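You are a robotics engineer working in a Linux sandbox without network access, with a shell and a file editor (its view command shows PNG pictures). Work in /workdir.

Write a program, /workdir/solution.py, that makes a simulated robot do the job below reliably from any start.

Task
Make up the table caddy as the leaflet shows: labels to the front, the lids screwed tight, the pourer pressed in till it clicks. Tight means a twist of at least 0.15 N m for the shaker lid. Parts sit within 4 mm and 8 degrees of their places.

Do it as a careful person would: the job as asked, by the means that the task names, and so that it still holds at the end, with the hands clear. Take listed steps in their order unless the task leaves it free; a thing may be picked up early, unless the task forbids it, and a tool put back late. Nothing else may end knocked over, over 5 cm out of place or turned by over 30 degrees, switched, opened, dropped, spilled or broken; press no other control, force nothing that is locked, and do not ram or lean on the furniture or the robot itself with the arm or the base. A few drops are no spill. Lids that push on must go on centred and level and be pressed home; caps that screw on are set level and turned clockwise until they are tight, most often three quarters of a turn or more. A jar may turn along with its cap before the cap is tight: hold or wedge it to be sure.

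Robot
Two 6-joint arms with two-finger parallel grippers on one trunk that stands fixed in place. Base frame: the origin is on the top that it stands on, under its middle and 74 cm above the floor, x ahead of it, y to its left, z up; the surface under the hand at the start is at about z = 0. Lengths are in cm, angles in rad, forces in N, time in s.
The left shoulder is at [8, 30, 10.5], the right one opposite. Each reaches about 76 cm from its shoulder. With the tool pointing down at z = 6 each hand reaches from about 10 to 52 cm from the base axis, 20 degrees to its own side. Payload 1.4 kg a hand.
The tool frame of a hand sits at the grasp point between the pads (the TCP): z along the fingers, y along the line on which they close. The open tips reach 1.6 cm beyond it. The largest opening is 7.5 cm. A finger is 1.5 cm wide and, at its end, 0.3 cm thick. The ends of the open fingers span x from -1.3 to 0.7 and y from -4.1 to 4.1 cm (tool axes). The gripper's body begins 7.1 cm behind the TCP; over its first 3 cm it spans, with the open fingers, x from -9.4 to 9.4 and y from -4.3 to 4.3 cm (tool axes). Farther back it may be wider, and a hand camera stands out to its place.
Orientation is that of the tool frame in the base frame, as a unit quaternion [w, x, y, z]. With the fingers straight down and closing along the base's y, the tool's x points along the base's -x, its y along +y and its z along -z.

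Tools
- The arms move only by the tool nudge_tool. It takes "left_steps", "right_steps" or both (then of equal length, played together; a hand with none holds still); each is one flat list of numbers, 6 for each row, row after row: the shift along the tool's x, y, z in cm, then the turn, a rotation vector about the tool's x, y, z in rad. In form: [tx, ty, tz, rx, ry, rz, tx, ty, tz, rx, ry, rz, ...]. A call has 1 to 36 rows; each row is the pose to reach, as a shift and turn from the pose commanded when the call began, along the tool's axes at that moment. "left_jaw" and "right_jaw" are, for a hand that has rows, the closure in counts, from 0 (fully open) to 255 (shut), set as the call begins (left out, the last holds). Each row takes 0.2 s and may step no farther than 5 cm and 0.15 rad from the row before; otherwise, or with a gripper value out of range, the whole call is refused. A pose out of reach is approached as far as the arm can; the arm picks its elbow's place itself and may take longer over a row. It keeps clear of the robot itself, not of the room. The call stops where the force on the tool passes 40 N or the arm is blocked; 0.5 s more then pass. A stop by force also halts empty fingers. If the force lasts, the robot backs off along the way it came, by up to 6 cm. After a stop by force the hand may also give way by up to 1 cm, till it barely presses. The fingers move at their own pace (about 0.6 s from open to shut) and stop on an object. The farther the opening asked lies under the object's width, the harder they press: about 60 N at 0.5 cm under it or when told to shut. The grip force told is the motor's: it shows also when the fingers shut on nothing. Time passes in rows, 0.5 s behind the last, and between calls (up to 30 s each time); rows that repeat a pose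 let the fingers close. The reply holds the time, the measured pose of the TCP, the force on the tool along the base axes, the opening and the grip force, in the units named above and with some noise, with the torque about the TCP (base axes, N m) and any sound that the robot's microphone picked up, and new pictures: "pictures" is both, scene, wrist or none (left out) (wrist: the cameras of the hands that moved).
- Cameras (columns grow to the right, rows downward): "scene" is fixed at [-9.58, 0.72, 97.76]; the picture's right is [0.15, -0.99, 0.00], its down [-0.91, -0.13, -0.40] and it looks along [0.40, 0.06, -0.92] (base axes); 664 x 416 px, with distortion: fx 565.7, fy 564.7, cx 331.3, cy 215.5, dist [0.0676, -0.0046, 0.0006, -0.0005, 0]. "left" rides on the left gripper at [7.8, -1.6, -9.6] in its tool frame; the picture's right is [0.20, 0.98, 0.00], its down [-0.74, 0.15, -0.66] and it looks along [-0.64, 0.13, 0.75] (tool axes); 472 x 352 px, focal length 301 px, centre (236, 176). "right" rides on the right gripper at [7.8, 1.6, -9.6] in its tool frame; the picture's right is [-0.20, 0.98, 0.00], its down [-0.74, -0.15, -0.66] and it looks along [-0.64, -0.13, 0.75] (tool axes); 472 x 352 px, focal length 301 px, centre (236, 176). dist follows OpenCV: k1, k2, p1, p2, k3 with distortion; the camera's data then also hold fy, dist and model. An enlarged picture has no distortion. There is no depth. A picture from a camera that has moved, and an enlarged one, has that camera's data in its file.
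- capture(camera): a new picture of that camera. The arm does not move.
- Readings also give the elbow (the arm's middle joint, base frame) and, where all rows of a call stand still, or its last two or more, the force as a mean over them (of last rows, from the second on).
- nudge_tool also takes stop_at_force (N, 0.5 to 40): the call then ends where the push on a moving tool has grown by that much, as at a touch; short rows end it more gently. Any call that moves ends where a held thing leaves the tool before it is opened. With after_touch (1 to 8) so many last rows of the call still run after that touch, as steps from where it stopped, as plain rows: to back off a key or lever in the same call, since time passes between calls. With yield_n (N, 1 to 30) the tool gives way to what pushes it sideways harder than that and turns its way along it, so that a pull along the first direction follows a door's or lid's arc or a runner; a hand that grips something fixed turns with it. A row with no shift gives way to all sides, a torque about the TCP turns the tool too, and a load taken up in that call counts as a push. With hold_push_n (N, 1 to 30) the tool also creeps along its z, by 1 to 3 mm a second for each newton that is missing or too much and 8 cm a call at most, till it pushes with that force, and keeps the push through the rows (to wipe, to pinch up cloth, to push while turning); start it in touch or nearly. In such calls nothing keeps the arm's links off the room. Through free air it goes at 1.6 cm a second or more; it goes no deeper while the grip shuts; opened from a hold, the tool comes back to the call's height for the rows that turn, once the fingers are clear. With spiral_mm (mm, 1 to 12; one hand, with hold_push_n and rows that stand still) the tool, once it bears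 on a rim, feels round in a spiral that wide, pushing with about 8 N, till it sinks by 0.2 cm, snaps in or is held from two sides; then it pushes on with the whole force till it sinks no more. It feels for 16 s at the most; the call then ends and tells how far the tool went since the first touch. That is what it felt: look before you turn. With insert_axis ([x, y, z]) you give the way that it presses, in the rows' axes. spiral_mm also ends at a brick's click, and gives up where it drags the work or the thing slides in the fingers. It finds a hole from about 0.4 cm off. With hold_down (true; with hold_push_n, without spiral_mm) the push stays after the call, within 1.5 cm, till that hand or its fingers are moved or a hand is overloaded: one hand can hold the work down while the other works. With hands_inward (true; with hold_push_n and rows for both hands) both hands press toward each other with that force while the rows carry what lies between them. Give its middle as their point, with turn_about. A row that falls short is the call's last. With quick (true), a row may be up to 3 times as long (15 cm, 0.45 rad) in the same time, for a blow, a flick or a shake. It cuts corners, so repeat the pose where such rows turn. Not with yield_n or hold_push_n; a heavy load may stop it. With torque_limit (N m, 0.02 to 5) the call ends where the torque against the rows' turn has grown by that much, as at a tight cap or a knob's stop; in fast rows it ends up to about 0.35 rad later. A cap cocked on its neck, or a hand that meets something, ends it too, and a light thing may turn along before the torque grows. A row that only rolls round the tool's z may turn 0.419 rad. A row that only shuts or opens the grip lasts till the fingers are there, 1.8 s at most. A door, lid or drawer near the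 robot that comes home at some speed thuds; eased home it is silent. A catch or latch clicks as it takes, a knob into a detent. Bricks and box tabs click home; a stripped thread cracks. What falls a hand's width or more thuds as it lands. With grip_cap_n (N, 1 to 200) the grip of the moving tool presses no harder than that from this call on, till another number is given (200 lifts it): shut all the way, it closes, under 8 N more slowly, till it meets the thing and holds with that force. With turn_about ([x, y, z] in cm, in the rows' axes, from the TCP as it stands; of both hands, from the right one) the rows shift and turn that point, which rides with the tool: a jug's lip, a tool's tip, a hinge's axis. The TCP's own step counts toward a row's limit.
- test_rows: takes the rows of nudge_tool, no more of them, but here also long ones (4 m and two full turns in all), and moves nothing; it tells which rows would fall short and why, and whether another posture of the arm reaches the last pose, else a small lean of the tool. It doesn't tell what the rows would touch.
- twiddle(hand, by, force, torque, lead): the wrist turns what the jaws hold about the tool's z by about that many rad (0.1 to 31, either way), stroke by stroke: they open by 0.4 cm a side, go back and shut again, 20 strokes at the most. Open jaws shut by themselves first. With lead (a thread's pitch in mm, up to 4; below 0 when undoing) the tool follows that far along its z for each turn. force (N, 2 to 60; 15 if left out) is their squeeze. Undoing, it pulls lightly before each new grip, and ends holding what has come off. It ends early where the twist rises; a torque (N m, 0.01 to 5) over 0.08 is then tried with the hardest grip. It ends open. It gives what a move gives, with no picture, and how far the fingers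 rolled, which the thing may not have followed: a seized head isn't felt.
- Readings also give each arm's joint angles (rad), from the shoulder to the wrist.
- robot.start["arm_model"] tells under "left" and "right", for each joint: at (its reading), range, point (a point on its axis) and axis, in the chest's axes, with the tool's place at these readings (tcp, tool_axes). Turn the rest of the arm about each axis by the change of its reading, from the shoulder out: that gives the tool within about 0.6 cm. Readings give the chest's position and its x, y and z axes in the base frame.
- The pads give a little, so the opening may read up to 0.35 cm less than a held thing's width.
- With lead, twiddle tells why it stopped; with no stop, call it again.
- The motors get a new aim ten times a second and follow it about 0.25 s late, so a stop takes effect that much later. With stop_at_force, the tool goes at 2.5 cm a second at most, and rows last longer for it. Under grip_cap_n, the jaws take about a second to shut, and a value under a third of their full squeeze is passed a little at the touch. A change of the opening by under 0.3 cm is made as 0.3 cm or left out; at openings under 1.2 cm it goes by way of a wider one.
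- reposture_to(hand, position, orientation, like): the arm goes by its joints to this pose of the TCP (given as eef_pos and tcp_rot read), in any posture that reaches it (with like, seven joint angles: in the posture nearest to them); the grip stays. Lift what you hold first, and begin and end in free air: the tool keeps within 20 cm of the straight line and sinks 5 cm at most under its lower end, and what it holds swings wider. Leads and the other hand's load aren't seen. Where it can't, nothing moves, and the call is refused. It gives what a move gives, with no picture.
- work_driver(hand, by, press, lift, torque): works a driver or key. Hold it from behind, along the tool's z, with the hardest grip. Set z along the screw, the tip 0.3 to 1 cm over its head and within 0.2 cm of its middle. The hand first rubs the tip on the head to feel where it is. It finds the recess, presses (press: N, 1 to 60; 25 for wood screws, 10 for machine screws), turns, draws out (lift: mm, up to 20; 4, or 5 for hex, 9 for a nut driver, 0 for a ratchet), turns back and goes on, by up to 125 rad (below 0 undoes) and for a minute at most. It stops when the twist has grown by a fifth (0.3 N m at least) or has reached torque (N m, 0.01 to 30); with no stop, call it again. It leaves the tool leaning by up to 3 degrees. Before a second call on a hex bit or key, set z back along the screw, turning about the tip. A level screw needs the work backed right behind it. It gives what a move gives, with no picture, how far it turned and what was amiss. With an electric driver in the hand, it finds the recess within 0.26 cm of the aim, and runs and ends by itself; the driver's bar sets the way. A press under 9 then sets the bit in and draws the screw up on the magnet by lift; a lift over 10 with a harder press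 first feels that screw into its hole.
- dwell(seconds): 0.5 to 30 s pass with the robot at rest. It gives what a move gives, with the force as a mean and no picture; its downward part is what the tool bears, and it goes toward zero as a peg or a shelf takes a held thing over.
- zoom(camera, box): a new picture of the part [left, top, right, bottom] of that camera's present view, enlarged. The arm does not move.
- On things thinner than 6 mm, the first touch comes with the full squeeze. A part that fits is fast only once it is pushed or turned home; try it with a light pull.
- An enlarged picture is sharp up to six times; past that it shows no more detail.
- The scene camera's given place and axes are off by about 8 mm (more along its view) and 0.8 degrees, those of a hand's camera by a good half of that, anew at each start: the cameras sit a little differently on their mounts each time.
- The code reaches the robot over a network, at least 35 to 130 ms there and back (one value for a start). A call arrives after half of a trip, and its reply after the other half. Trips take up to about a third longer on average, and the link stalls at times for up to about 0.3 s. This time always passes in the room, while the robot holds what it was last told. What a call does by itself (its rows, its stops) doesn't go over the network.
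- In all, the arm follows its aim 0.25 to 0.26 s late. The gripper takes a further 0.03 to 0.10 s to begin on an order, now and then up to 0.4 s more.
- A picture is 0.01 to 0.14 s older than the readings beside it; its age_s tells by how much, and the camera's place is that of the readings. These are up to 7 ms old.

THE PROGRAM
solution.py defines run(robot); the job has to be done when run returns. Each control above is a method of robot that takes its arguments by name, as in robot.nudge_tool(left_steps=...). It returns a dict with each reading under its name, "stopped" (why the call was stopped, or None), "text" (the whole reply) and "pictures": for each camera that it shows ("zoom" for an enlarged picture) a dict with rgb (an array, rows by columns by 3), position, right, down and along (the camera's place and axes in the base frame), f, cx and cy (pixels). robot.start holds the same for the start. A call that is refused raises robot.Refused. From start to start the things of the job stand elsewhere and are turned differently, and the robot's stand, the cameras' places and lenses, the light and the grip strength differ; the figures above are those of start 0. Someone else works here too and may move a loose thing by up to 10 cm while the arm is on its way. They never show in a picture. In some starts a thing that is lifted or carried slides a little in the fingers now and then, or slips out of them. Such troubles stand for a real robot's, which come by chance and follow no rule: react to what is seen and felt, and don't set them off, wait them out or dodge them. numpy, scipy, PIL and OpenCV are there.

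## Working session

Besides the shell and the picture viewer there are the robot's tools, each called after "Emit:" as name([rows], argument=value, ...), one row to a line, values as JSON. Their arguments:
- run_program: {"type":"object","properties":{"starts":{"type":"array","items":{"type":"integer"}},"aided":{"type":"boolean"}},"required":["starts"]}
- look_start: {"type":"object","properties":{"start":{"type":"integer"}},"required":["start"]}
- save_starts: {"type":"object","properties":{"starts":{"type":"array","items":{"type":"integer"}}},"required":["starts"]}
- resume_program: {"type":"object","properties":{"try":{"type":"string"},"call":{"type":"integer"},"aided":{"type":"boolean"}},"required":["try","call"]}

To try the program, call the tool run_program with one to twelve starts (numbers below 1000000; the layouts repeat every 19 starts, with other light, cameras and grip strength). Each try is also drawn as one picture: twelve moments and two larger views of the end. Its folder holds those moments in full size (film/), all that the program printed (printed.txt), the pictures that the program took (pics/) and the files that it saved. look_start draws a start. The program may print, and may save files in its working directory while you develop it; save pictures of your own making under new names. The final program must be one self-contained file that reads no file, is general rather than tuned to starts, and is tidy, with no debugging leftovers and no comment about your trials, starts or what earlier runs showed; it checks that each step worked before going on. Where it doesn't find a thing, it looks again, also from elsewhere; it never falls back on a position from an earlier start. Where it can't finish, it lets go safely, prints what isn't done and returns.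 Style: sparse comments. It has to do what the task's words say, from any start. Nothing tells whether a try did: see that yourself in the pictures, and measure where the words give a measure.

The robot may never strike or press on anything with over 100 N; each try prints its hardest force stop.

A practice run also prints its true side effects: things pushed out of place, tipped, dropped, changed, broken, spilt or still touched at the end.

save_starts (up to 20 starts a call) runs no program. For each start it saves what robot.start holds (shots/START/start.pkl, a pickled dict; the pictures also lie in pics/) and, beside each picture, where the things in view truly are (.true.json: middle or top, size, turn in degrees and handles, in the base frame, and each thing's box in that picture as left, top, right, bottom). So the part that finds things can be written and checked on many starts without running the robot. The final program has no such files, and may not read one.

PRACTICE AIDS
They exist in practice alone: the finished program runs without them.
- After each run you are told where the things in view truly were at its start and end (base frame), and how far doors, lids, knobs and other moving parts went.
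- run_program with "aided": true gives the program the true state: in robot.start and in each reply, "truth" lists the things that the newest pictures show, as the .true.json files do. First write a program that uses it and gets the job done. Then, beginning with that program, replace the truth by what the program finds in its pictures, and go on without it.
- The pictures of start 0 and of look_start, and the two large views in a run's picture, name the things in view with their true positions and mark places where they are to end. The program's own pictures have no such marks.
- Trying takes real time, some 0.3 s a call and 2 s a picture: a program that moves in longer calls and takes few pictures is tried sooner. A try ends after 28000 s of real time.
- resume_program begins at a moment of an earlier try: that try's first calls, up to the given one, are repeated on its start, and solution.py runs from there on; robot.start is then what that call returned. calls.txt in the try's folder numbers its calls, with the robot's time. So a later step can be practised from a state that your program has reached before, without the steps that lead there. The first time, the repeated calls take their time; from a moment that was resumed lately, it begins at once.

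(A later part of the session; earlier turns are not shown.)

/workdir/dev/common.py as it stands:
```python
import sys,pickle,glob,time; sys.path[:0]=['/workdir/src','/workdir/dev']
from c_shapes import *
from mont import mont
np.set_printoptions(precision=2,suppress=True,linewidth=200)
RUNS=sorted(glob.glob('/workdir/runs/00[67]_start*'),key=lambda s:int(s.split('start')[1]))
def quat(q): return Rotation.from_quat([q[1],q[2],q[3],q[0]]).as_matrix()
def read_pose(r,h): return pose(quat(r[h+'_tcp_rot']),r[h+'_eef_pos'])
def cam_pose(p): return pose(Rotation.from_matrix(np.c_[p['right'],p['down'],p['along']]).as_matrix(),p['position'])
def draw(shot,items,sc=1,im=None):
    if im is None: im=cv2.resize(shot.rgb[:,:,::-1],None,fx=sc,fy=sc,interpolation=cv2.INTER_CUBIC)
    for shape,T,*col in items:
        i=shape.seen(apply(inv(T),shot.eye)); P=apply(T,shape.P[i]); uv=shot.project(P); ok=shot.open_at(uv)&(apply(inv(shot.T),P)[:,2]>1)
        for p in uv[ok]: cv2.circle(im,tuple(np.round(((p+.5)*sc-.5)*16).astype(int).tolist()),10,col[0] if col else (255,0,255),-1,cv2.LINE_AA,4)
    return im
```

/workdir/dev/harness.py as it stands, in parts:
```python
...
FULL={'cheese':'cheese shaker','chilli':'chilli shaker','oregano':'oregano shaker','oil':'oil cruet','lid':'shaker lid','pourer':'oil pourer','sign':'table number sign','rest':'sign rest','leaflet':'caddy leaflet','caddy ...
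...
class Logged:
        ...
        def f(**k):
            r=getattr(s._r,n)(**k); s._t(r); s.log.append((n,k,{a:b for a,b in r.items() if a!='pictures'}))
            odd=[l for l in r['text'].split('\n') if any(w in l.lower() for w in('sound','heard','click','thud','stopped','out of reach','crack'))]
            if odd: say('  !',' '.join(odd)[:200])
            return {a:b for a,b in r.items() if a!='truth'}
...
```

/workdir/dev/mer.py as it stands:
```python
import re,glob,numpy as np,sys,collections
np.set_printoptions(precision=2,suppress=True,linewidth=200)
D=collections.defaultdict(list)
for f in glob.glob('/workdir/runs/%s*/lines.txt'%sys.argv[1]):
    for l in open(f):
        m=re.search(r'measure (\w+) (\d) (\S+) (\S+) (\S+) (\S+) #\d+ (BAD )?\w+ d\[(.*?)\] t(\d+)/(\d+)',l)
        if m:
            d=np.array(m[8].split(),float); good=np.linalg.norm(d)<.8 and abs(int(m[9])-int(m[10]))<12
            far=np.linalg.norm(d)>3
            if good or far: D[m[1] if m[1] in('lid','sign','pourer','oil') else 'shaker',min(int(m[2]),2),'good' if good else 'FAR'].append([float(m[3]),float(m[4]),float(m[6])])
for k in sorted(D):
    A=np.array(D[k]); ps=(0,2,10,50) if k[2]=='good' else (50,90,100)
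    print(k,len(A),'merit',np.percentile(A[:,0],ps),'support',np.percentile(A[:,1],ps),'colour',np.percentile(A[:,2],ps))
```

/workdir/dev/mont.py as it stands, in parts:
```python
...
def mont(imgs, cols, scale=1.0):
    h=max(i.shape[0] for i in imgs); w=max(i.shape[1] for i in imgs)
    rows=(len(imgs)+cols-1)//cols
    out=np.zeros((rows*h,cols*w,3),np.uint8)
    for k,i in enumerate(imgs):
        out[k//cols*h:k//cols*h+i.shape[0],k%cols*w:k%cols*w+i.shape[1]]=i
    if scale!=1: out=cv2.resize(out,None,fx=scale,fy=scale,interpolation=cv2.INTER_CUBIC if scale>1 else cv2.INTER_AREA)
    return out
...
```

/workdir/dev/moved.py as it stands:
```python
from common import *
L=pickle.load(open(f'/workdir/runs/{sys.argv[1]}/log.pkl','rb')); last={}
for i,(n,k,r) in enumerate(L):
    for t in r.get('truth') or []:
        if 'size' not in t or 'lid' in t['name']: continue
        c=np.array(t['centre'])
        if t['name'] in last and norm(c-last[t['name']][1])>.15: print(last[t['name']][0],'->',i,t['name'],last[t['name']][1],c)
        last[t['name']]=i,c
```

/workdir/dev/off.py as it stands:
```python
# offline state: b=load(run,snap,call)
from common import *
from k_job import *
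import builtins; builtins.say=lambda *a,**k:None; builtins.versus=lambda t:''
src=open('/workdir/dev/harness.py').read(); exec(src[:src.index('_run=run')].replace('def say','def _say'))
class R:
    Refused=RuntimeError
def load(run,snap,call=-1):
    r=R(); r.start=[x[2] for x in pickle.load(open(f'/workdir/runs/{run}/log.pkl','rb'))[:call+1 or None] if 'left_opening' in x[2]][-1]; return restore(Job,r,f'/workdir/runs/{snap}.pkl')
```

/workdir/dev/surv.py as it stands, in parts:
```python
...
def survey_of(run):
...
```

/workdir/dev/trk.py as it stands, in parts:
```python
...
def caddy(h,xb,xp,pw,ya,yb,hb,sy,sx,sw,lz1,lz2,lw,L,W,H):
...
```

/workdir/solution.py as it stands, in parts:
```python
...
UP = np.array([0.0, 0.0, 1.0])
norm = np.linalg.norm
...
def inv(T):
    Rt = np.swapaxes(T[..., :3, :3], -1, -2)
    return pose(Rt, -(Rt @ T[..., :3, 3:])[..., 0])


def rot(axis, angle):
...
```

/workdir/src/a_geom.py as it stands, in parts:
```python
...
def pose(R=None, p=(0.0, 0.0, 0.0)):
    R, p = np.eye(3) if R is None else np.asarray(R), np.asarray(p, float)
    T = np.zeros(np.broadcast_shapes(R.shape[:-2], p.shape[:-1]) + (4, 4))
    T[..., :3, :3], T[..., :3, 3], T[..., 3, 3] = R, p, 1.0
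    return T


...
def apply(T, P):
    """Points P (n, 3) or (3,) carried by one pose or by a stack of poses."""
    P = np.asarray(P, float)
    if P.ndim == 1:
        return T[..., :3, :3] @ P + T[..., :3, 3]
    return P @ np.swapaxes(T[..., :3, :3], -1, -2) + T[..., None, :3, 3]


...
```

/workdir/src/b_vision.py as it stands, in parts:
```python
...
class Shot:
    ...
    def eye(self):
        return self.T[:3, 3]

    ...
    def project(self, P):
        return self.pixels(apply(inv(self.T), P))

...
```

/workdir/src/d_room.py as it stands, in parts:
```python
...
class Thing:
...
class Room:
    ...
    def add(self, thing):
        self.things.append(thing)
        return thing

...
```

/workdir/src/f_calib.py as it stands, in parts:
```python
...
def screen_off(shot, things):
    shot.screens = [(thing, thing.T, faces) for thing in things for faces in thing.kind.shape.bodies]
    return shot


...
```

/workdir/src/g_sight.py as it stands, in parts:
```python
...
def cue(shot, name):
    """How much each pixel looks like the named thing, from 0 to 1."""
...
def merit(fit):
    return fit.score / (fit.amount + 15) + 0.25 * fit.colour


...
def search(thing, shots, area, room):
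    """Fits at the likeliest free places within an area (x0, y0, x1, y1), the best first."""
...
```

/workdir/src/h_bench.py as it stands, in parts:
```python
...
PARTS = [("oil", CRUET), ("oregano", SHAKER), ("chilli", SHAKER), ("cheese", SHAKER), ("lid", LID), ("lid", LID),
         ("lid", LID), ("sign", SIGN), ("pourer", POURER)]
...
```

```bash
cd /workdir && export OMP_NUM_THREADS=1 && cat > dev/s1.py <<'EOF'
# s1.py RUN name: survey shots that contain the thing, with the cue
from surv import *
run,name=sys.argv[1:3]
b,truth=survey_of(run)
ims=[]
for t in truth:
    if not t['name'].endswith(FULL[name]): continue
    p=np.array(t['centre'],float)+(UP*4 if name=='sign' else 0); print(t['name'],t['centre'],t['tilt'],t['yaw'])
    for k,s in enumerate(b.shots):
        uv=s.project(p)
        if apply(inv(s.T),p)[2]<3 or not ((uv>-10)&(uv<s.size+10)).all(): continue
        im=s.rgb[:,:,::-1].copy(); cv2.circle(im,tuple(int(x) for x in uv),25,(255,0,255),1); cv2.putText(im,'%d d%.0f'%(k,norm(s.eye-p)),(5,20),0,.6,(255,0,0),2)
        c=np.uint8(255*cue(s,name).astype(np.float32)*(1-.6*s.covered)); ims+=[im,np.dstack([c]*3)]
cv2.imwrite('v/a.png',mont(ims[:12],4,1))
EOF
python dev/s1.py 030_start44 sign
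```

```text
table number sign [31.1, -29.4, 8.4] 3 -82.0
```

View /workdir/v/a.png

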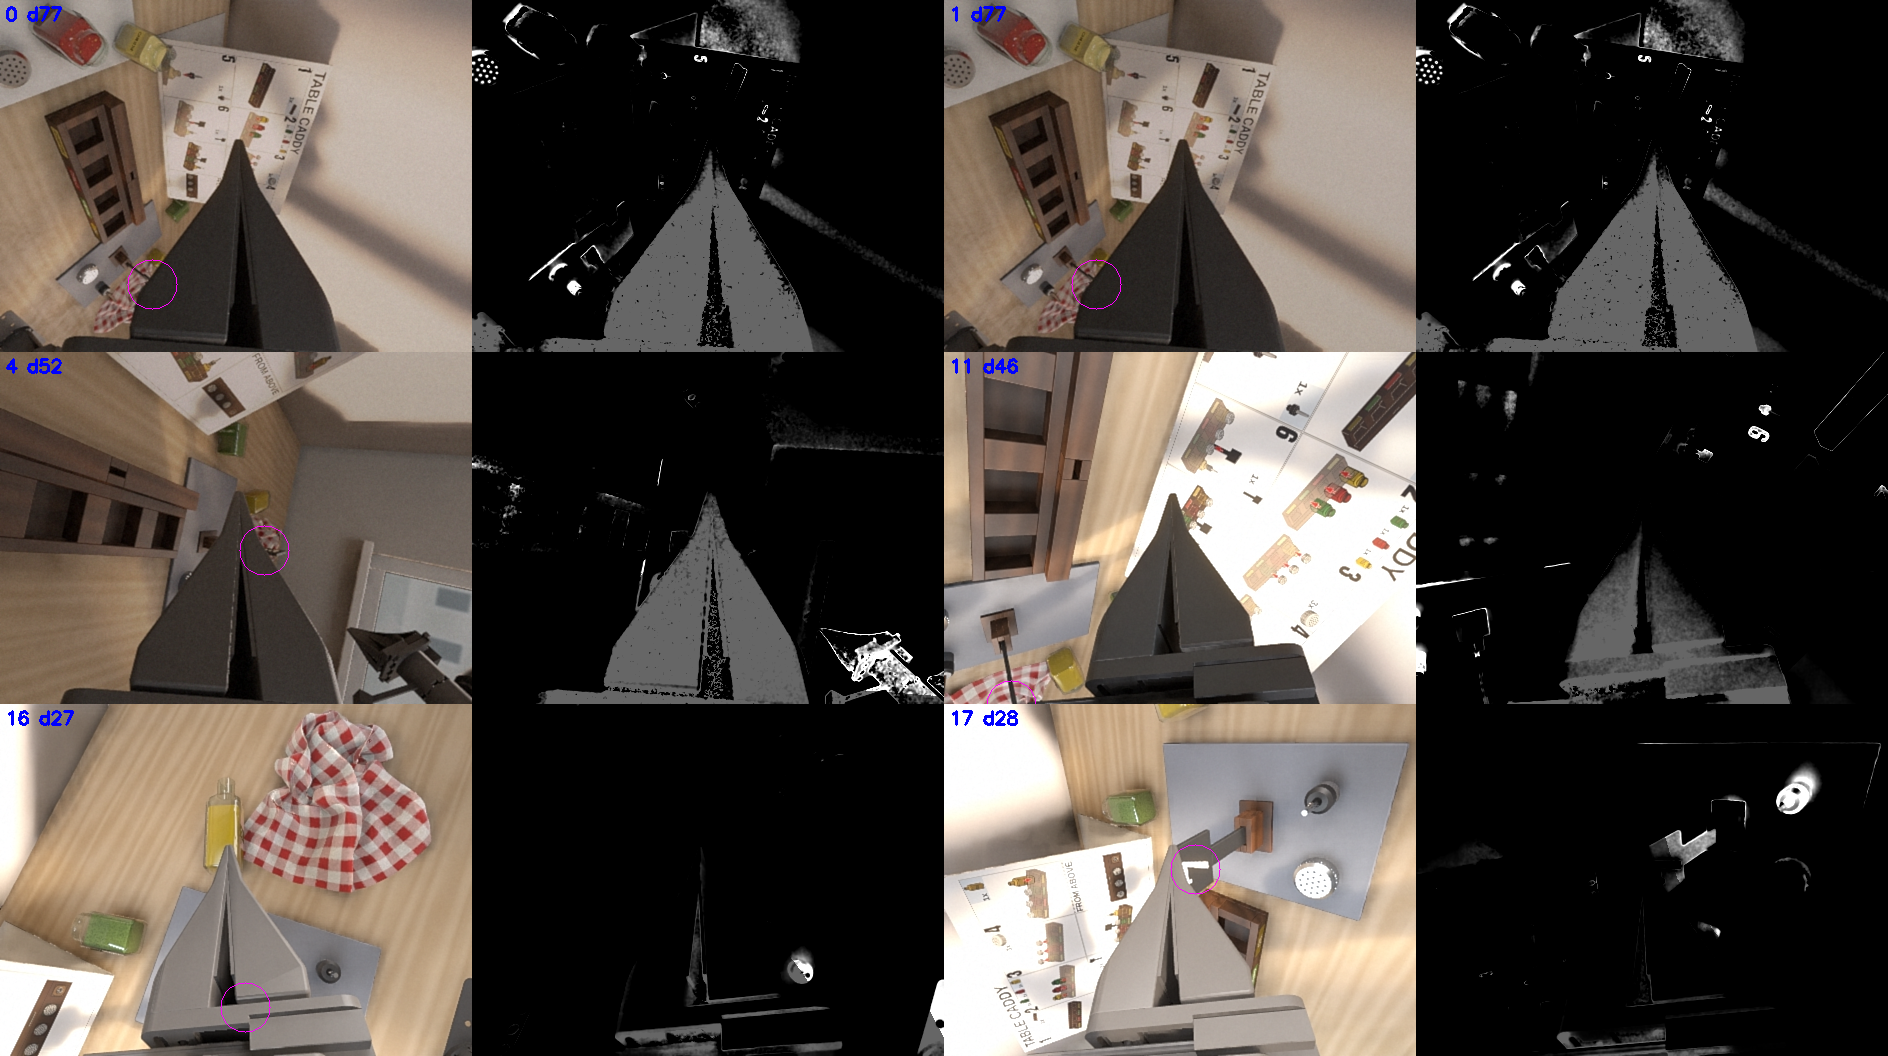

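```bash
cd /workdir && export OMP_NUM_THREADS=1 && cat > dev/s2.py <<'EOF'
# s2.py names runglob : offline search test against the truth
from surv import *
from multiprocessing import Pool
names=sys.argv[1].split(',')
def one(run):
    try: b,truth=survey_of(run)
    except Exception as e: return None
    if len(b.shots)<10: return None
    x,y=b.caddy.T[:2,3]; out=[]
    base=[t for t in b.room.things if t.name in('caddy','leaflet','board','cup')]
    if len(base)<5: return None
    def true_things(name,kind):
        for t in truth:
            if t['name'].endswith(FULL[name]): yield t
    b.room.things=list(base)
    order=[]
    for name,kind in PARTS:
        if name not in order: order.append(name)
    for name in order:
        kind=dict(PARTS)[name]; ts=list(true_things(name,kind))
        for k in range(len(ts)):
            th=Thing(name,kind,np.eye(4)); got=None
            if name in names:
                t0=time.time(); fits=search(th,[screen_off(s,b.room.things) for s in b.shots],(11,y-52,x+24,y+52),b.room)
                err=[min(norm(apply(f.T,kind.middle)-t['centre']) for t in ts) for f in fits]
                rank=next((i for i,e in enumerate(err) if e<2.5),-1)
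                out.append('%s %s rank %d %.0fs '%(run,name,rank,time.time()-t0)+' | '.join('%s m%.2f s%.2f a%.0f c%.2f'%('T%.1f'%e if e<2.5 else 'F',merit(f),f.support,f.amount,f.colour) for f,e in list(zip(fits,err))[:3]))
                if rank>=0: got=min(ts,key=lambda t:norm(apply(fits[rank].T,kind.middle)-t['centre'])); th.T=fits[rank].T
            if got is None:
                got=ts[0]; R=rot(2,np.radians(got['yaw']+90))
                if got['tilt']>45: ts.remove(got); continue
                th.T=pose(R,np.array(got['centre'])-R@kind.middle)
            ts.remove(got); b.room.add(th)
    return out
if __name__=='__main__':
    runs=[d.split('/')[-1] for d in sorted(glob.glob('/workdir/runs/'+sys.argv[2]))]
    with Pool(2,maxtasksperchild=1) as p:
        for o in p.imap(one,runs):
            for l in o or []: print(l,flush=True)
EOF
time python dev/s2.py sign,pourer '0[23]*' > v/s2a.txt; grep sign v/s2a.txt; grep pourer v/s2a.txt; python dev/moved.py 2>&1 | tail -30
```

```text
022_start20 sign rank 0 2s T0.2 m0.88 s0.79 a167 c0.59 | F m0.61 s0.58 a182 c0.29 | F m0.45 s0.61 a25 c0.29
022_start21 sign rank 0 3s T0.4 m0.87 s0.74 a397 c0.63 | F m0.44 s0.43 a268 c0.14 | F m0.42 s0.93 a5 c0.73
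023_start20 sign rank 0 2s T0.3 m0.87 s0.77 a275 c0.56 | F m0.50 s0.49 a196 c0.17 | F m0.42 s0.34 a270 c0.40
023_start22 sign rank 0 2s T0.1 m0.81 s0.68 a339 c0.64 | F m0.53 s0.50 a207 c0.23 | F m0.36 s0.34 a262 c0.17
023_start24 sign rank 0 2s T0.2 m0.87 s0.78 a235 c0.57 | F m0.53 s0.47 a165 c0.40
023_start26 sign rank 0 2s T0.4 m0.88 s0.75 a255 c0.69 | F m0.61 s0.55 a187 c0.40 | F m0.51 s0.47 a118 c0.37
024_start21 sign rank 0 2s T0.4 m0.85 s0.73 a352 c0.63 | F m0.36 s0.32 a335 c0.18
024_start24 sign rank 0 2s T0.3 m0.90 s0.76 a367 c0.67 | F m0.49 s0.42 a185 c0.39
024_start30 sign rank 0 2s T0.1 m0.89 s0.78 a204 c0.66 | F m0.68 s0.77 a39 c0.49 | F m0.39 s0.34 a93 c0.36
024_start31 sign rank 0 2s T0.3 m0.89 s0.77 a236 c0.67 | F m0.38 s0.31 a389 c0.32
027_start25 sign rank 0 2s T0.2 m0.82 s0.68 a357 c0.65 | T0.2 m0.74 s0.60 a356 c0.66 | F m0.44 s0.41 a107 c0.30
027_start27 sign rank 0 2s T0.1 m0.87 s0.81 a93 c0.70 | F m0.74 s0.86 a29 c0.69 | T2.0 m0.61 s0.47 a135 c0.76
027_start29 sign rank 0 1s T0.2 m0.84 s0.75 a193 c0.55 | F m0.44 s0.38 a279 c0.31
027_start32 sign rank 0 3s T0.2 m0.86 s0.75 a314 c0.60 | T1.6 m0.60 s0.52 a271 c0.42 | F m0.54 s0.46 a166 c0.47
027_start34 sign rank 0 2s T0.2 m0.87 s0.74 a312 c0.64 | F m0.50 s0.36 a352 c0.60
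028_start28 sign rank 0 4s T1.9 m0.67 s0.61 a103 c0.56 | F m0.62 s0.86 a28 c0.24 | F m0.60 s0.52 a81 c0.65
028_start33 sign rank 0 2s T0.2 m0.85 s0.74 a422 c0.52 | F m0.34 s0.29 a368 c0.25
028_start35 sign rank -1 4s F m0.79 s0.72 a149 c0.57 | F m0.75 s0.79 a49 c0.58 | F m0.52 s0.34 a304 c0.75
028_start36 sign rank 0 2s T0.2 m0.90 s0.74 a437 c0.74 | F m0.43 s0.35 a283 c0.42
029_start33 sign rank 0 2s T0.1 m0.87 s0.75 a465 c0.60 | F m0.42 s0.36 a425 c0.27
029_start37 sign rank 0 2s T0.5 m0.76 s0.62 a225 c0.74 | F m0.48 s0.37 a270 c0.51
029_start38 sign rank 0 2s T0.3 m0.82 s0.70 a341 c0.62 | F m0.59 s0.63 a101 c0.17 | F m0.34 s0.28 a382 c0.27
029_start42 sign rank 0 3s T0.3 m0.82 s0.74 a398 c0.42 | F m0.63 s0.73 a24 c0.74 | F m0.55 s0.53 a63 c0.48
030_start43 sign rank -1 1s F m0.78 s0.76 a65 c0.65 | F m0.52 s0.41 a237 c0.52
030_start44 sign rank 4 2s F m0.62 s0.73 a21 c0.79 | F m0.60 s0.58 a76 c0.46 | F m0.44 s0.39 a138 c0.34
030_start45 sign rank 0 2s T0.4 m0.91 s0.77 a346 c0.70 | F m0.32 s0.28 a110 c0.29
030_start46 sign rank 0 2s T0.1 m0.81 s0.77 a205 c0.39 | F m0.68 s0.74 a27 c0.80 | T2.2 m0.63 s0.56 a221 c0.41
022_start20 pourer rank 0 1s T0.2 m0.89 s0.71 a492 c0.81
022_start21 pourer rank 0 1s T0.3 m0.87 s0.71 a618 c0.72
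023_start20 pourer rank 0 1s T0.1 m0.88 s0.69 a530 c0.82
023_start22 pourer rank 0 1s T0.1 m0.88 s0.72 a571 c0.68
023_start24 pourer rank 0 1s T0.1 m0.85 s0.68 a669 c0.71
023_start26 pourer rank 0 1s T0.3 m0.89 s0.74 a467 c0.69
024_start21 pourer rank 0 1s T0.2 m0.89 s0.72 a602 c0.75
024_start24 pourer rank 0 1s T0.1 m0.84 s0.69 a666 c0.68
024_start30 pourer rank 0 1s T0.2 m0.84 s0.66 a464 c0.78
024_start31 pourer rank 0 1s T0.2 m0.86 s0.70 a497 c0.71
027_start25 pourer rank 0 1s T0.2 m0.92 s0.81 a242 c0.63
027_start27 pourer rank 0 1s T0.1 m0.91 s0.75 a399 c0.73
027_start29 pourer rank 0 1s T0.2 m0.85 s0.71 a485 c0.63
027_start32 pourer rank 0 1s T0.1 m0.89 s0.71 a606 c0.76
027_start34 pourer rank 0 2s T0.1 m0.81 s0.70 a374 c0.53 | F m0.56 s0.41 a450 c0.68
028_start28 pourer rank 0 1s T0.1 m0.86 s0.72 a560 c0.66
028_start33 pourer rank 0 1s T0.5 m0.83 s0.68 a619 c0.63
028_start35 pourer rank 0 1s T0.2 m0.91 s0.72 a604 c0.82
028_start36 pourer rank 0 1s T0.2 m0.85 s0.67 a658 c0.78
029_start33 pourer rank 0 2s T2.5 m0.59 s0.45 a479 c0.62
029_start37 pourer rank 0 1s T0.1 m0.93 s0.75 a659 c0.78
029_start38 pourer rank 0 1s T0.1 m0.89 s0.71 a620 c0.79
029_start42 pourer rank 0 1s T0.3 m0.88 s0.73 a629 c0.65
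030_start43 pourer rank 0 1s T0.2 m0.85 s0.67 a663 c0.80
030_start44 pourer rank 0 1s T0.2 m0.82 s0.68 a337 c0.71
030_start45 pourer rank 0 1s T0.3 m0.87 s0.69 a335 c0.82
030_start46 pourer rank 0 1s T0.2 m0.86 s0.73 a352 c0.65
Traceback (most recent call last):
  File "/workdir/dev/moved.py", line 2, in <module>
    L=pickle.load(open(f'/workdir/runs/{sys.argv[1]}/log.pkl','rb')); last={}
                                        ~~~~~~~~^^^
IndexError: list index out of range
real	0m57.438s
user	1m45.197s
sys	0m3.538s
```

```bash
cd /workdir && export OMP_NUM_THREADS=1 && for r in 028_start35 030_start43 029_start33 028_start28; do echo $r; grep -E "seek (sign|pourer)|measure (sign|pourer)" runs/$r/lines.txt | head -8 | cut -c1-170; done; python dev/s1.py 028_start35 sign; cat dev/moved.py dev/jumps.py
```

```text
028_start35
54    seek sign 0.85 0.72 162 0.77 [ 36. -15.   1.] 0.64 0.54 160 0.58 [ 46. -20.   1.]
54    seek pourer 0.91 0.72 604 0.82 [ 29. -19.   1.]
657    measure pourer 1 0.77 0.72 116 0.53 #100 pourer d[0.04 0.02 0.  ] t0/0 y0
659    measure pourer 2 0.86 0.75 239 0.62 #101 pourer d[-0.01  0.    0.  ] t0/0 y0
707    measure sign 1 0.96 0.90 76 0.81 #110 sign d[-0.   -0.04 -0.02] t0/0 y-0 faced
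709    measure sign 2 0.98 0.87 157 0.77 #111 sign d[ 0.09  0.05 -0.02] t0/0 y-0 faced
030_start43
59    seek sign 0.91 0.76 232 0.77 [ 36. -29.   1.] 0.63 0.61 103 0.42 [ 30. -23.  11.]
59    seek pourer 0.86 0.67 528 0.84 [ 32. -33.   2.]
029_start33
67    seek sign 0.90 0.77 465 0.61 [ 36. -10.   1.] 0.41 0.36 358 0.26 [ 30. -27.   0.]
67    seek pourer 0.82 0.69 478 0.62 [ 29. -15.   1.]
639    measure pourer 1 0.76 0.67 115 0.67 #107 pourer d[ 0.19 -0.16  0.  ] t0/0 y0
641    measure pourer 2 0.85 0.70 231 0.76 #108 pourer d[ 0.12 -0.12  0.  ] t0/0 y0
691    measure sign 1 0.88 0.87 70 0.63 #117 sign d[ 0.21 -0.15 -0.02] t0/0 y-0 faced
693    measure sign 2 0.95 0.86 155 0.67 #118 sign d[ 0.17 -0.16 -0.02] t0/0 y0 faced
890    measure sign 1 0.94 0.91 80 0.70 #137 BAD sign d[0.04 0.25 0.48] t0/0 y0 faced
892    measure sign 2 0.87 0.83 184 0.42 #138 BAD sign d[0.17 0.28 0.48] t0/0 y0 faced
028_start28
48    seek sign 0.73 0.88 47 0.25 [ 36. -14.   0.] 0.72 0.62 172 0.60 [ 36. -20.   1.]
50    measure sign 1 0.44 0.54 62 0.00 #0 BAD sign d[17.08  6.57 -8.16] t90/0 y-2
52    measure sign 1 0.84 0.75 106 0.73 #1 sign d[-0.07 -0.11 -0.02] t0/0 y1
54    measure sign 2 0.90 0.77 210 0.73 #2 sign d[-0.05 -0.03 -0.02] t0/0 y-0
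54    seek pourer 0.88 0.72 478 0.72 [ 29. -24.   1.]
548    measure pourer 1 0.83 0.76 114 0.62 #81 pourer d[-0.1   0.02  0.  ] t0/0 y0
550    measure pourer 2 0.92 0.79 234 0.68 #82 pourer d[-0.08  0.02  0.  ] t0/0 y0
593    measure sign 1 0.91 0.84 81 0.79 #91 sign d[-0.03 -0.12 -0.02] t0/0 y0 faced
table number sign [36.0, -15.0, 8.4] 0 -91.0
from common import *
L=pickle.load(open(f'/workdir/runs/{sys.argv[1]}/log.pkl','rb')); last={}
for i,(n,k,r) in enumerate(L):
    for t in r.get('truth') or []:
        if 'size' not in t or 'lid' in t['name']: continue
        c=np.array(t['centre'])
        if t['name'] in last and norm(c-last[t['name']][1])>.15: print(last[t['name']][0],'->',i,t['name'],last[t['name']][1],c)
        last[t['name']]=i,c
# jumps.py RUNPREFIX : things whose truth jumped while no hand was near
import pickle,sys,glob,numpy as np
for pat in sys.argv[1:]:
 for d in sorted(glob.glob(f'/workdir/runs/{pat}*')):
  try: L=pickle.load(open(d+'/log.pkl','rb'))
  except Exception: continue
  last={}; out=[]; hands=None; near={}
  for i,(n,k,r) in enumerate(L):
    if 'left_eef_pos' in r: hands=np.array([r['left_eef_pos'],r['right_eef_pos']])
    if 'left the tool' in str(r.get('stopped')): out.append(f'{i} SLIP')
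    ts=[t for t in r.get('truth') or [] if 'size' in t]
    for key,(c,j) in last.items():
        if np.linalg.norm(hands-c,axis=1).min()<6.5: near[key]=i
    for t in ts:
        c=np.array(t['centre']); key=t['name']
        if 'lid' in key:
            ks=[k for k in last if k.startswith('lid')]
            near_k=[k for k in ks if np.linalg.norm(last[k][0]-c)<1.0]
            if near_k: key=near_k[0]
            elif len(ks)<3: key='lid%d'%len(ks)
            else:
                free=[k for k in ks if not any(np.linalg.norm(last[k][0]-u['centre'])<1.0 for u in ts if 'lid' in u['name'])]
                key=min(free or ks,key=lambda k:np.linalg.norm(last[k][0]-c)-20*(near.get(k,-9)>=last[k][1]))
        if key in last and np.linalg.norm(last[key][0]-c)>1.0 and near.get(key,-9)<last[key][1] and np.linalg.norm(hands-c,axis=1).min()>6.5:
            out.append(f'{last[key][1]}-{i} {key} {last[key][0]}->{c} hand {np.linalg.norm(hands-last[key][0],axis=1).min():.0f}')
        last[key]=(c,i)
  print(d.split('/')[-1],len(L),'; '.join(out[:8]))
```

View /workdir/v/a.png

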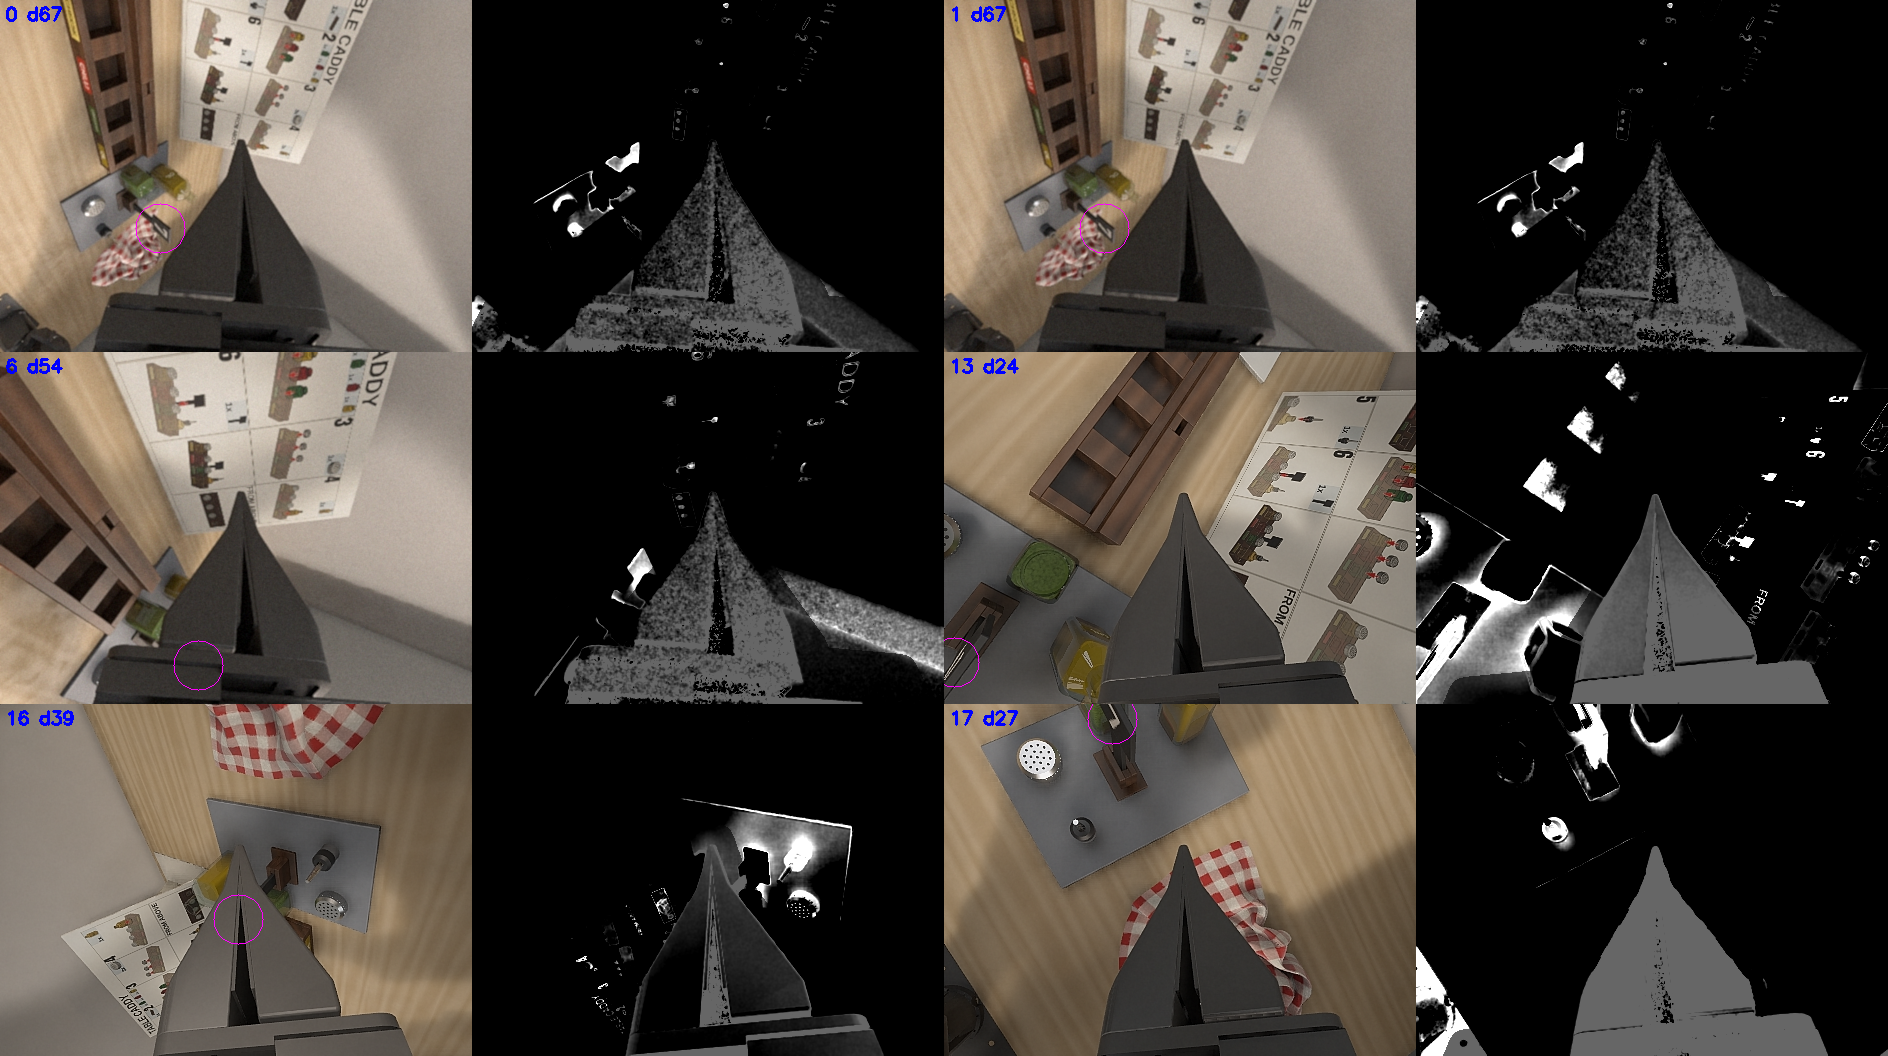

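```bash
cd /workdir && export OMP_NUM_THREADS=1 && python dev/s2.py lid '0[23]*' > v/s2l.txt; python dev/jumps.py 02 03 2>&1 | cut -c1-260 | grep -v '^030' ; awk '{print $1,$4,$6,$7,$8,$9,$10,$12,$13,$14,$15,$16}' v/s2l.txt | awk '$2!=0 || $4<"m0.78" || $9>"m0.55"'
```

```text
020_start4 69 
021_start4 96 
022_start20 640 
022_start21 952 
023_start20 714 122-123 chilli shaker [39.9 33.2  4.9]->[35.8 29.3  4.9] hand 12
023_start22 657 221-222 lid1 [25.7 40.2  1.7]->[34.5 37.7  1.7] hand 10
023_start24 709 
023_start26 633 
024_start21 631 85 SLIP; 519 SLIP; 521-522 lid1 [36.2 21.8  8.9]->[37.5 22.1  9.2] hand 13; 523-524 lid2 [36.4 14.   8.9]->[36.5 12.8  9.2] hand 14; 525-526 lid1 [36.2 21.9  9. ]->[37.4 22.   9.2] hand 12; 527-528 cheese shaker [36.2 29.7  5.1]->[40.1 29.6  5.
024_start24 800 
024_start30 687 
024_start31 702 
025_start21 33 
026_start21 38 
027_start25 927 
027_start27 678 
027_start29 888 71-72 cheese shaker [37.8 25.3  4.9]->[45.4 28.9  4.9] hand 13
027_start32 809 73-74 cheese shaker [47.4 42.   4.9]->[44.2 49.   4.9] hand 15
027_start34 626 
028_start28 719 
028_start33 554 
028_start35 808 
028_start36 736 
029_start33 948 260-261 oregano shaker [24.  12.   4.1]->[28.9 20.1  4.1] hand 7
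029_start37 728 
029_start38 607 
029_start42 655 82 SLIP
023_start20 0 T0.1 m0.74 s0.69 a228 c0.38 F m0.48 s0.40 a338 c0.41
023_start24 0 T0.2 m0.92 s0.76 a290 c0.79 F m0.68 s0.56 a362 c0.56
024_start24 0 T0.2 m0.92 s0.77 a290 c0.74 F m0.70 s0.57 a350 c0.63
024_start30 0 T0.3 m0.77 s0.70 a345 c0.42 F m0.43 s0.37 a335 c0.32
027_start32 0 T0.2 m0.88 s0.71 a363 c0.79 F m0.59 s0.45 a391 c0.65
027_start32 0 T0.1 m0.89 s0.80 a227 c0.56 F m0.59 s0.45 a391 c0.65
027_start34 0 T0.2 m0.88 s0.75 a352 c0.65 F m0.57 s0.48 a242 c0.50
027_start34 0 T0.1 m0.92 s0.78 a217 c0.75 F m0.57 s0.48 a242 c0.50
028_start33 0 T0.2 m0.75 s0.68 a262 c0.41 T0.3 m0.68 s0.66 a322 c0.17
028_start36 0 T0.1 m0.87 s0.75 a321 c0.61 F m0.60 s0.49 a373 c0.52
029_start33 0 T0.5 m0.62 s0.58 a278 c0.30 F m0.44 s0.40 a400 c0.23
029_start37 0 T0.2 m0.85 s0.75 a199 c0.63 F m0.59 s0.44 a354 c0.67
029_start37 0 T0.1 m0.89 s0.78 a286 c0.60 F m0.59 s0.44 a354 c0.67
030_start43 0 T0.3 m0.87 s0.76 a284 c0.60 F m0.65 s0.54 a346 c0.54
030_start44 0 T0.2 m0.76 s0.67 a318 c0.47 F m0.52 s0.48 a271 c0.24
030_start46 0 T0.3 m0.77 s0.71 a294 c0.39 T0.5 m0.75 s0.70 a307 c0.36
```

```bash
cd /workdir && export OMP_NUM_THREADS=1 && python dev/mer.py '0[23]'; for r in runs/02[2-9]_start*; do w=$(grep -m1 "snap wake" $r/lines.txt | awk '{print $4}'); [ -n "$w" ] && echo "$(basename $r): $(awk -v w=$w '$1+0>w && $2=="seek" {printf "%s %s; ", $1,$3}' $r/lines.txt | cut -c1-150)"; done; for x in "023_start20 110 130" "023_start22 210 230" "027_start29 60 80" "027_start32 60 80"; do set -- $x; echo $1; awk -v a=$2 -v b=$3 '$1+0>=a && $1+0<=b' runs/$1/lines.txt | grep -E "measure|leg|pregrasp" | cut -c1-110; done
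```

```text
('lid', 1, 'FAR') 45 merit [0.35 0.47 0.56] support [0.4  0.54 0.58] colour [0.   0.37 0.65]
('lid', 1, 'good') 119 merit [0.67 0.68 0.69 0.8 ] support [0.67 0.68 0.7  0.76] colour [0.08 0.09 0.1  0.77]
('lid', 2, 'good') 95 merit [0.74 0.78 0.82 0.89] support [0.67 0.68 0.7  0.75] colour [0.25 0.44 0.64 0.86]
('oil', 1, 'FAR') 3 merit [0.34 0.65 0.73] support [0.39 0.54 0.58] colour [0.23 0.69 0.8 ]
('oil', 1, 'good') 90 merit [0.5  0.56 0.63 0.71] support [0.46 0.48 0.53 0.59] colour [0.24 0.32 0.47 0.69]
('oil', 2, 'FAR') 2 merit [0.71 0.72 0.72] support [0.55 0.55 0.55] colour [0.78 0.78 0.78]
('oil', 2, 'good') 112 merit [0.63 0.64 0.66 0.73] support [0.47 0.51 0.54 0.58] colour [0.35 0.4  0.47 0.68]
('pourer', 1, 'good') 43 merit [0.7  0.72 0.72 0.79] support [0.67 0.67 0.69 0.73] colour [0.23 0.23 0.25 0.6 ]
('pourer', 2, 'good') 37 merit [0.72 0.74 0.81 0.85] support [0.65 0.66 0.7  0.73] colour [0.4  0.4  0.42 0.67]
('shaker', 1, 'FAR') 7 merit [0.57 0.64 0.66] support [0.45 0.48 0.48] colour [0.85 0.9  0.95]
('shaker', 1, 'good') 272 merit [0.59 0.63 0.65 0.76] support [0.47 0.5  0.57 0.65] colour [0.16 0.17 0.25 0.74]
('shaker', 2, 'FAR') 7 merit [0.59 0.62 0.63] support [0.42 0.44 0.45] colour [0.73 0.83 0.85]
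('shaker', 2, 'good') 286 merit [0.66 0.68 0.71 0.79] support [0.45 0.5  0.57 0.64] colour [0.44 0.52 0.61 0.76]
('sign', 1, 'FAR') 90 merit [0.42 0.51 0.62] support [0.42 0.53 0.62] colour [0.04 0.55 0.83]
('sign', 1, 'good') 30 merit [0.82 0.82 0.84 0.88] support [0.75 0.77 0.79 0.84] colour [0.42 0.43 0.52 0.69]
('sign', 2, 'FAR') 31 merit [0.52 0.58 0.72] support [0.43 0.51 0.58] colour [0.46 0.73 0.83]
('sign', 2, 'good') 30 merit [0.87 0.88 0.91 0.95] support [0.77 0.79 0.81 0.85] colour [0.41 0.42 0.57 0.73]
022_start20: 
022_start21: 
023_start20: 132 chilli; 546 oil; 
023_start22: 386 lid; 
023_start24: 477 oil; 
023_start26: 
024_start21: 93 cheese; 527 oil; 549 oil; 560 oil; 
024_start24: 576 pourer; 625 pourer; 635 pourer; 673 pourer; 719 pourer; 770 pourer; 
024_start30: 
024_start31: 
027_start25: 791 sign; 811 sign; 831 sign; 878 sign; 894 sign; 
027_start27: 
027_start29: 81 cheese; 
027_start32: 83 cheese; 
027_start34: 
028_start28: 
028_start33: 314 oregano; 329 oregano; 346 oregano; 378 oregano; 393 oregano; 409 oregano; 441 oregano; 456 oregano; 472 oregano; 504 oregano; 519 oregano; 536 ore
028_start35: 361 lid; 452 lid; 
028_start36: 
029_start33: 277 oregano; 
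029_start37: 
029_start38: 
029_start42: 92 cheese; 
023_start20
116    measure cheese 1 0.81 0.71 121 0.71 #12 cheese d[-0.06  0.06  0.  ] t0/0 y0
119    measure cheese 2 0.79 0.66 248 0.68 #13 cheese d[-0.03  0.12  0.  ] t0/0 y0 faced
122    measure chilli 1 0.77 0.68 146 0.63 #14 chilli d[-0.25 -0.1   0.  ] t0/0 y0
124    measure chilli 2 0.50 0.44 298 0.33 #15 BAD chilli d[3.83 3.79 0.  ] t0/0 y16
023_start22
215    measure oregano 1 0.80 0.69 134 0.69 #33 oregano d[-0.07 -0.11  0.  ] t0/0 y-0
218    measure oregano 2 0.80 0.67 256 0.65 #34 oregano d[-0.04 -0.14  0.  ] t0/0 y1 faced
221    measure lid 1 0.81 0.73 83 0.78 #35 lid d[-0.2  -0.21  0.  ] t0/0 y0
223    measure lid 2 0.87 0.71 172 0.88 #36 lid d[-0.16 -0.09  0.  ] t0/0 y0
223  leg lid d[-0.16 -0.09  0.  ] t0/0 y0 left tilt 0 w4.4 cost 3.6 final
226    pregrasp 0.77 0.83 74 [ 0.02  0.08 -0.1 ] #37 lid d[-0.13 -0.01 -0.1 ] t0/0 y0
027_start29
73    measure cheese 1 0.23 0.25 155 0.00 #2 BAD cheese d[-8.24 -4.19  0.  ] t0/0 y9
027_start32
73    measure cheese 1 0.67 0.52 147 0.79 #2 cheese d[0.1  0.06 0.  ] t0/0 y0
75    measure cheese 2 0.51 0.40 301 0.50 #3 BAD cheese d[ 3.38 -6.93  0.  ] t0/0 y-5 facedgrep: runs/027_start28/lines.txt: No such file or directory
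```

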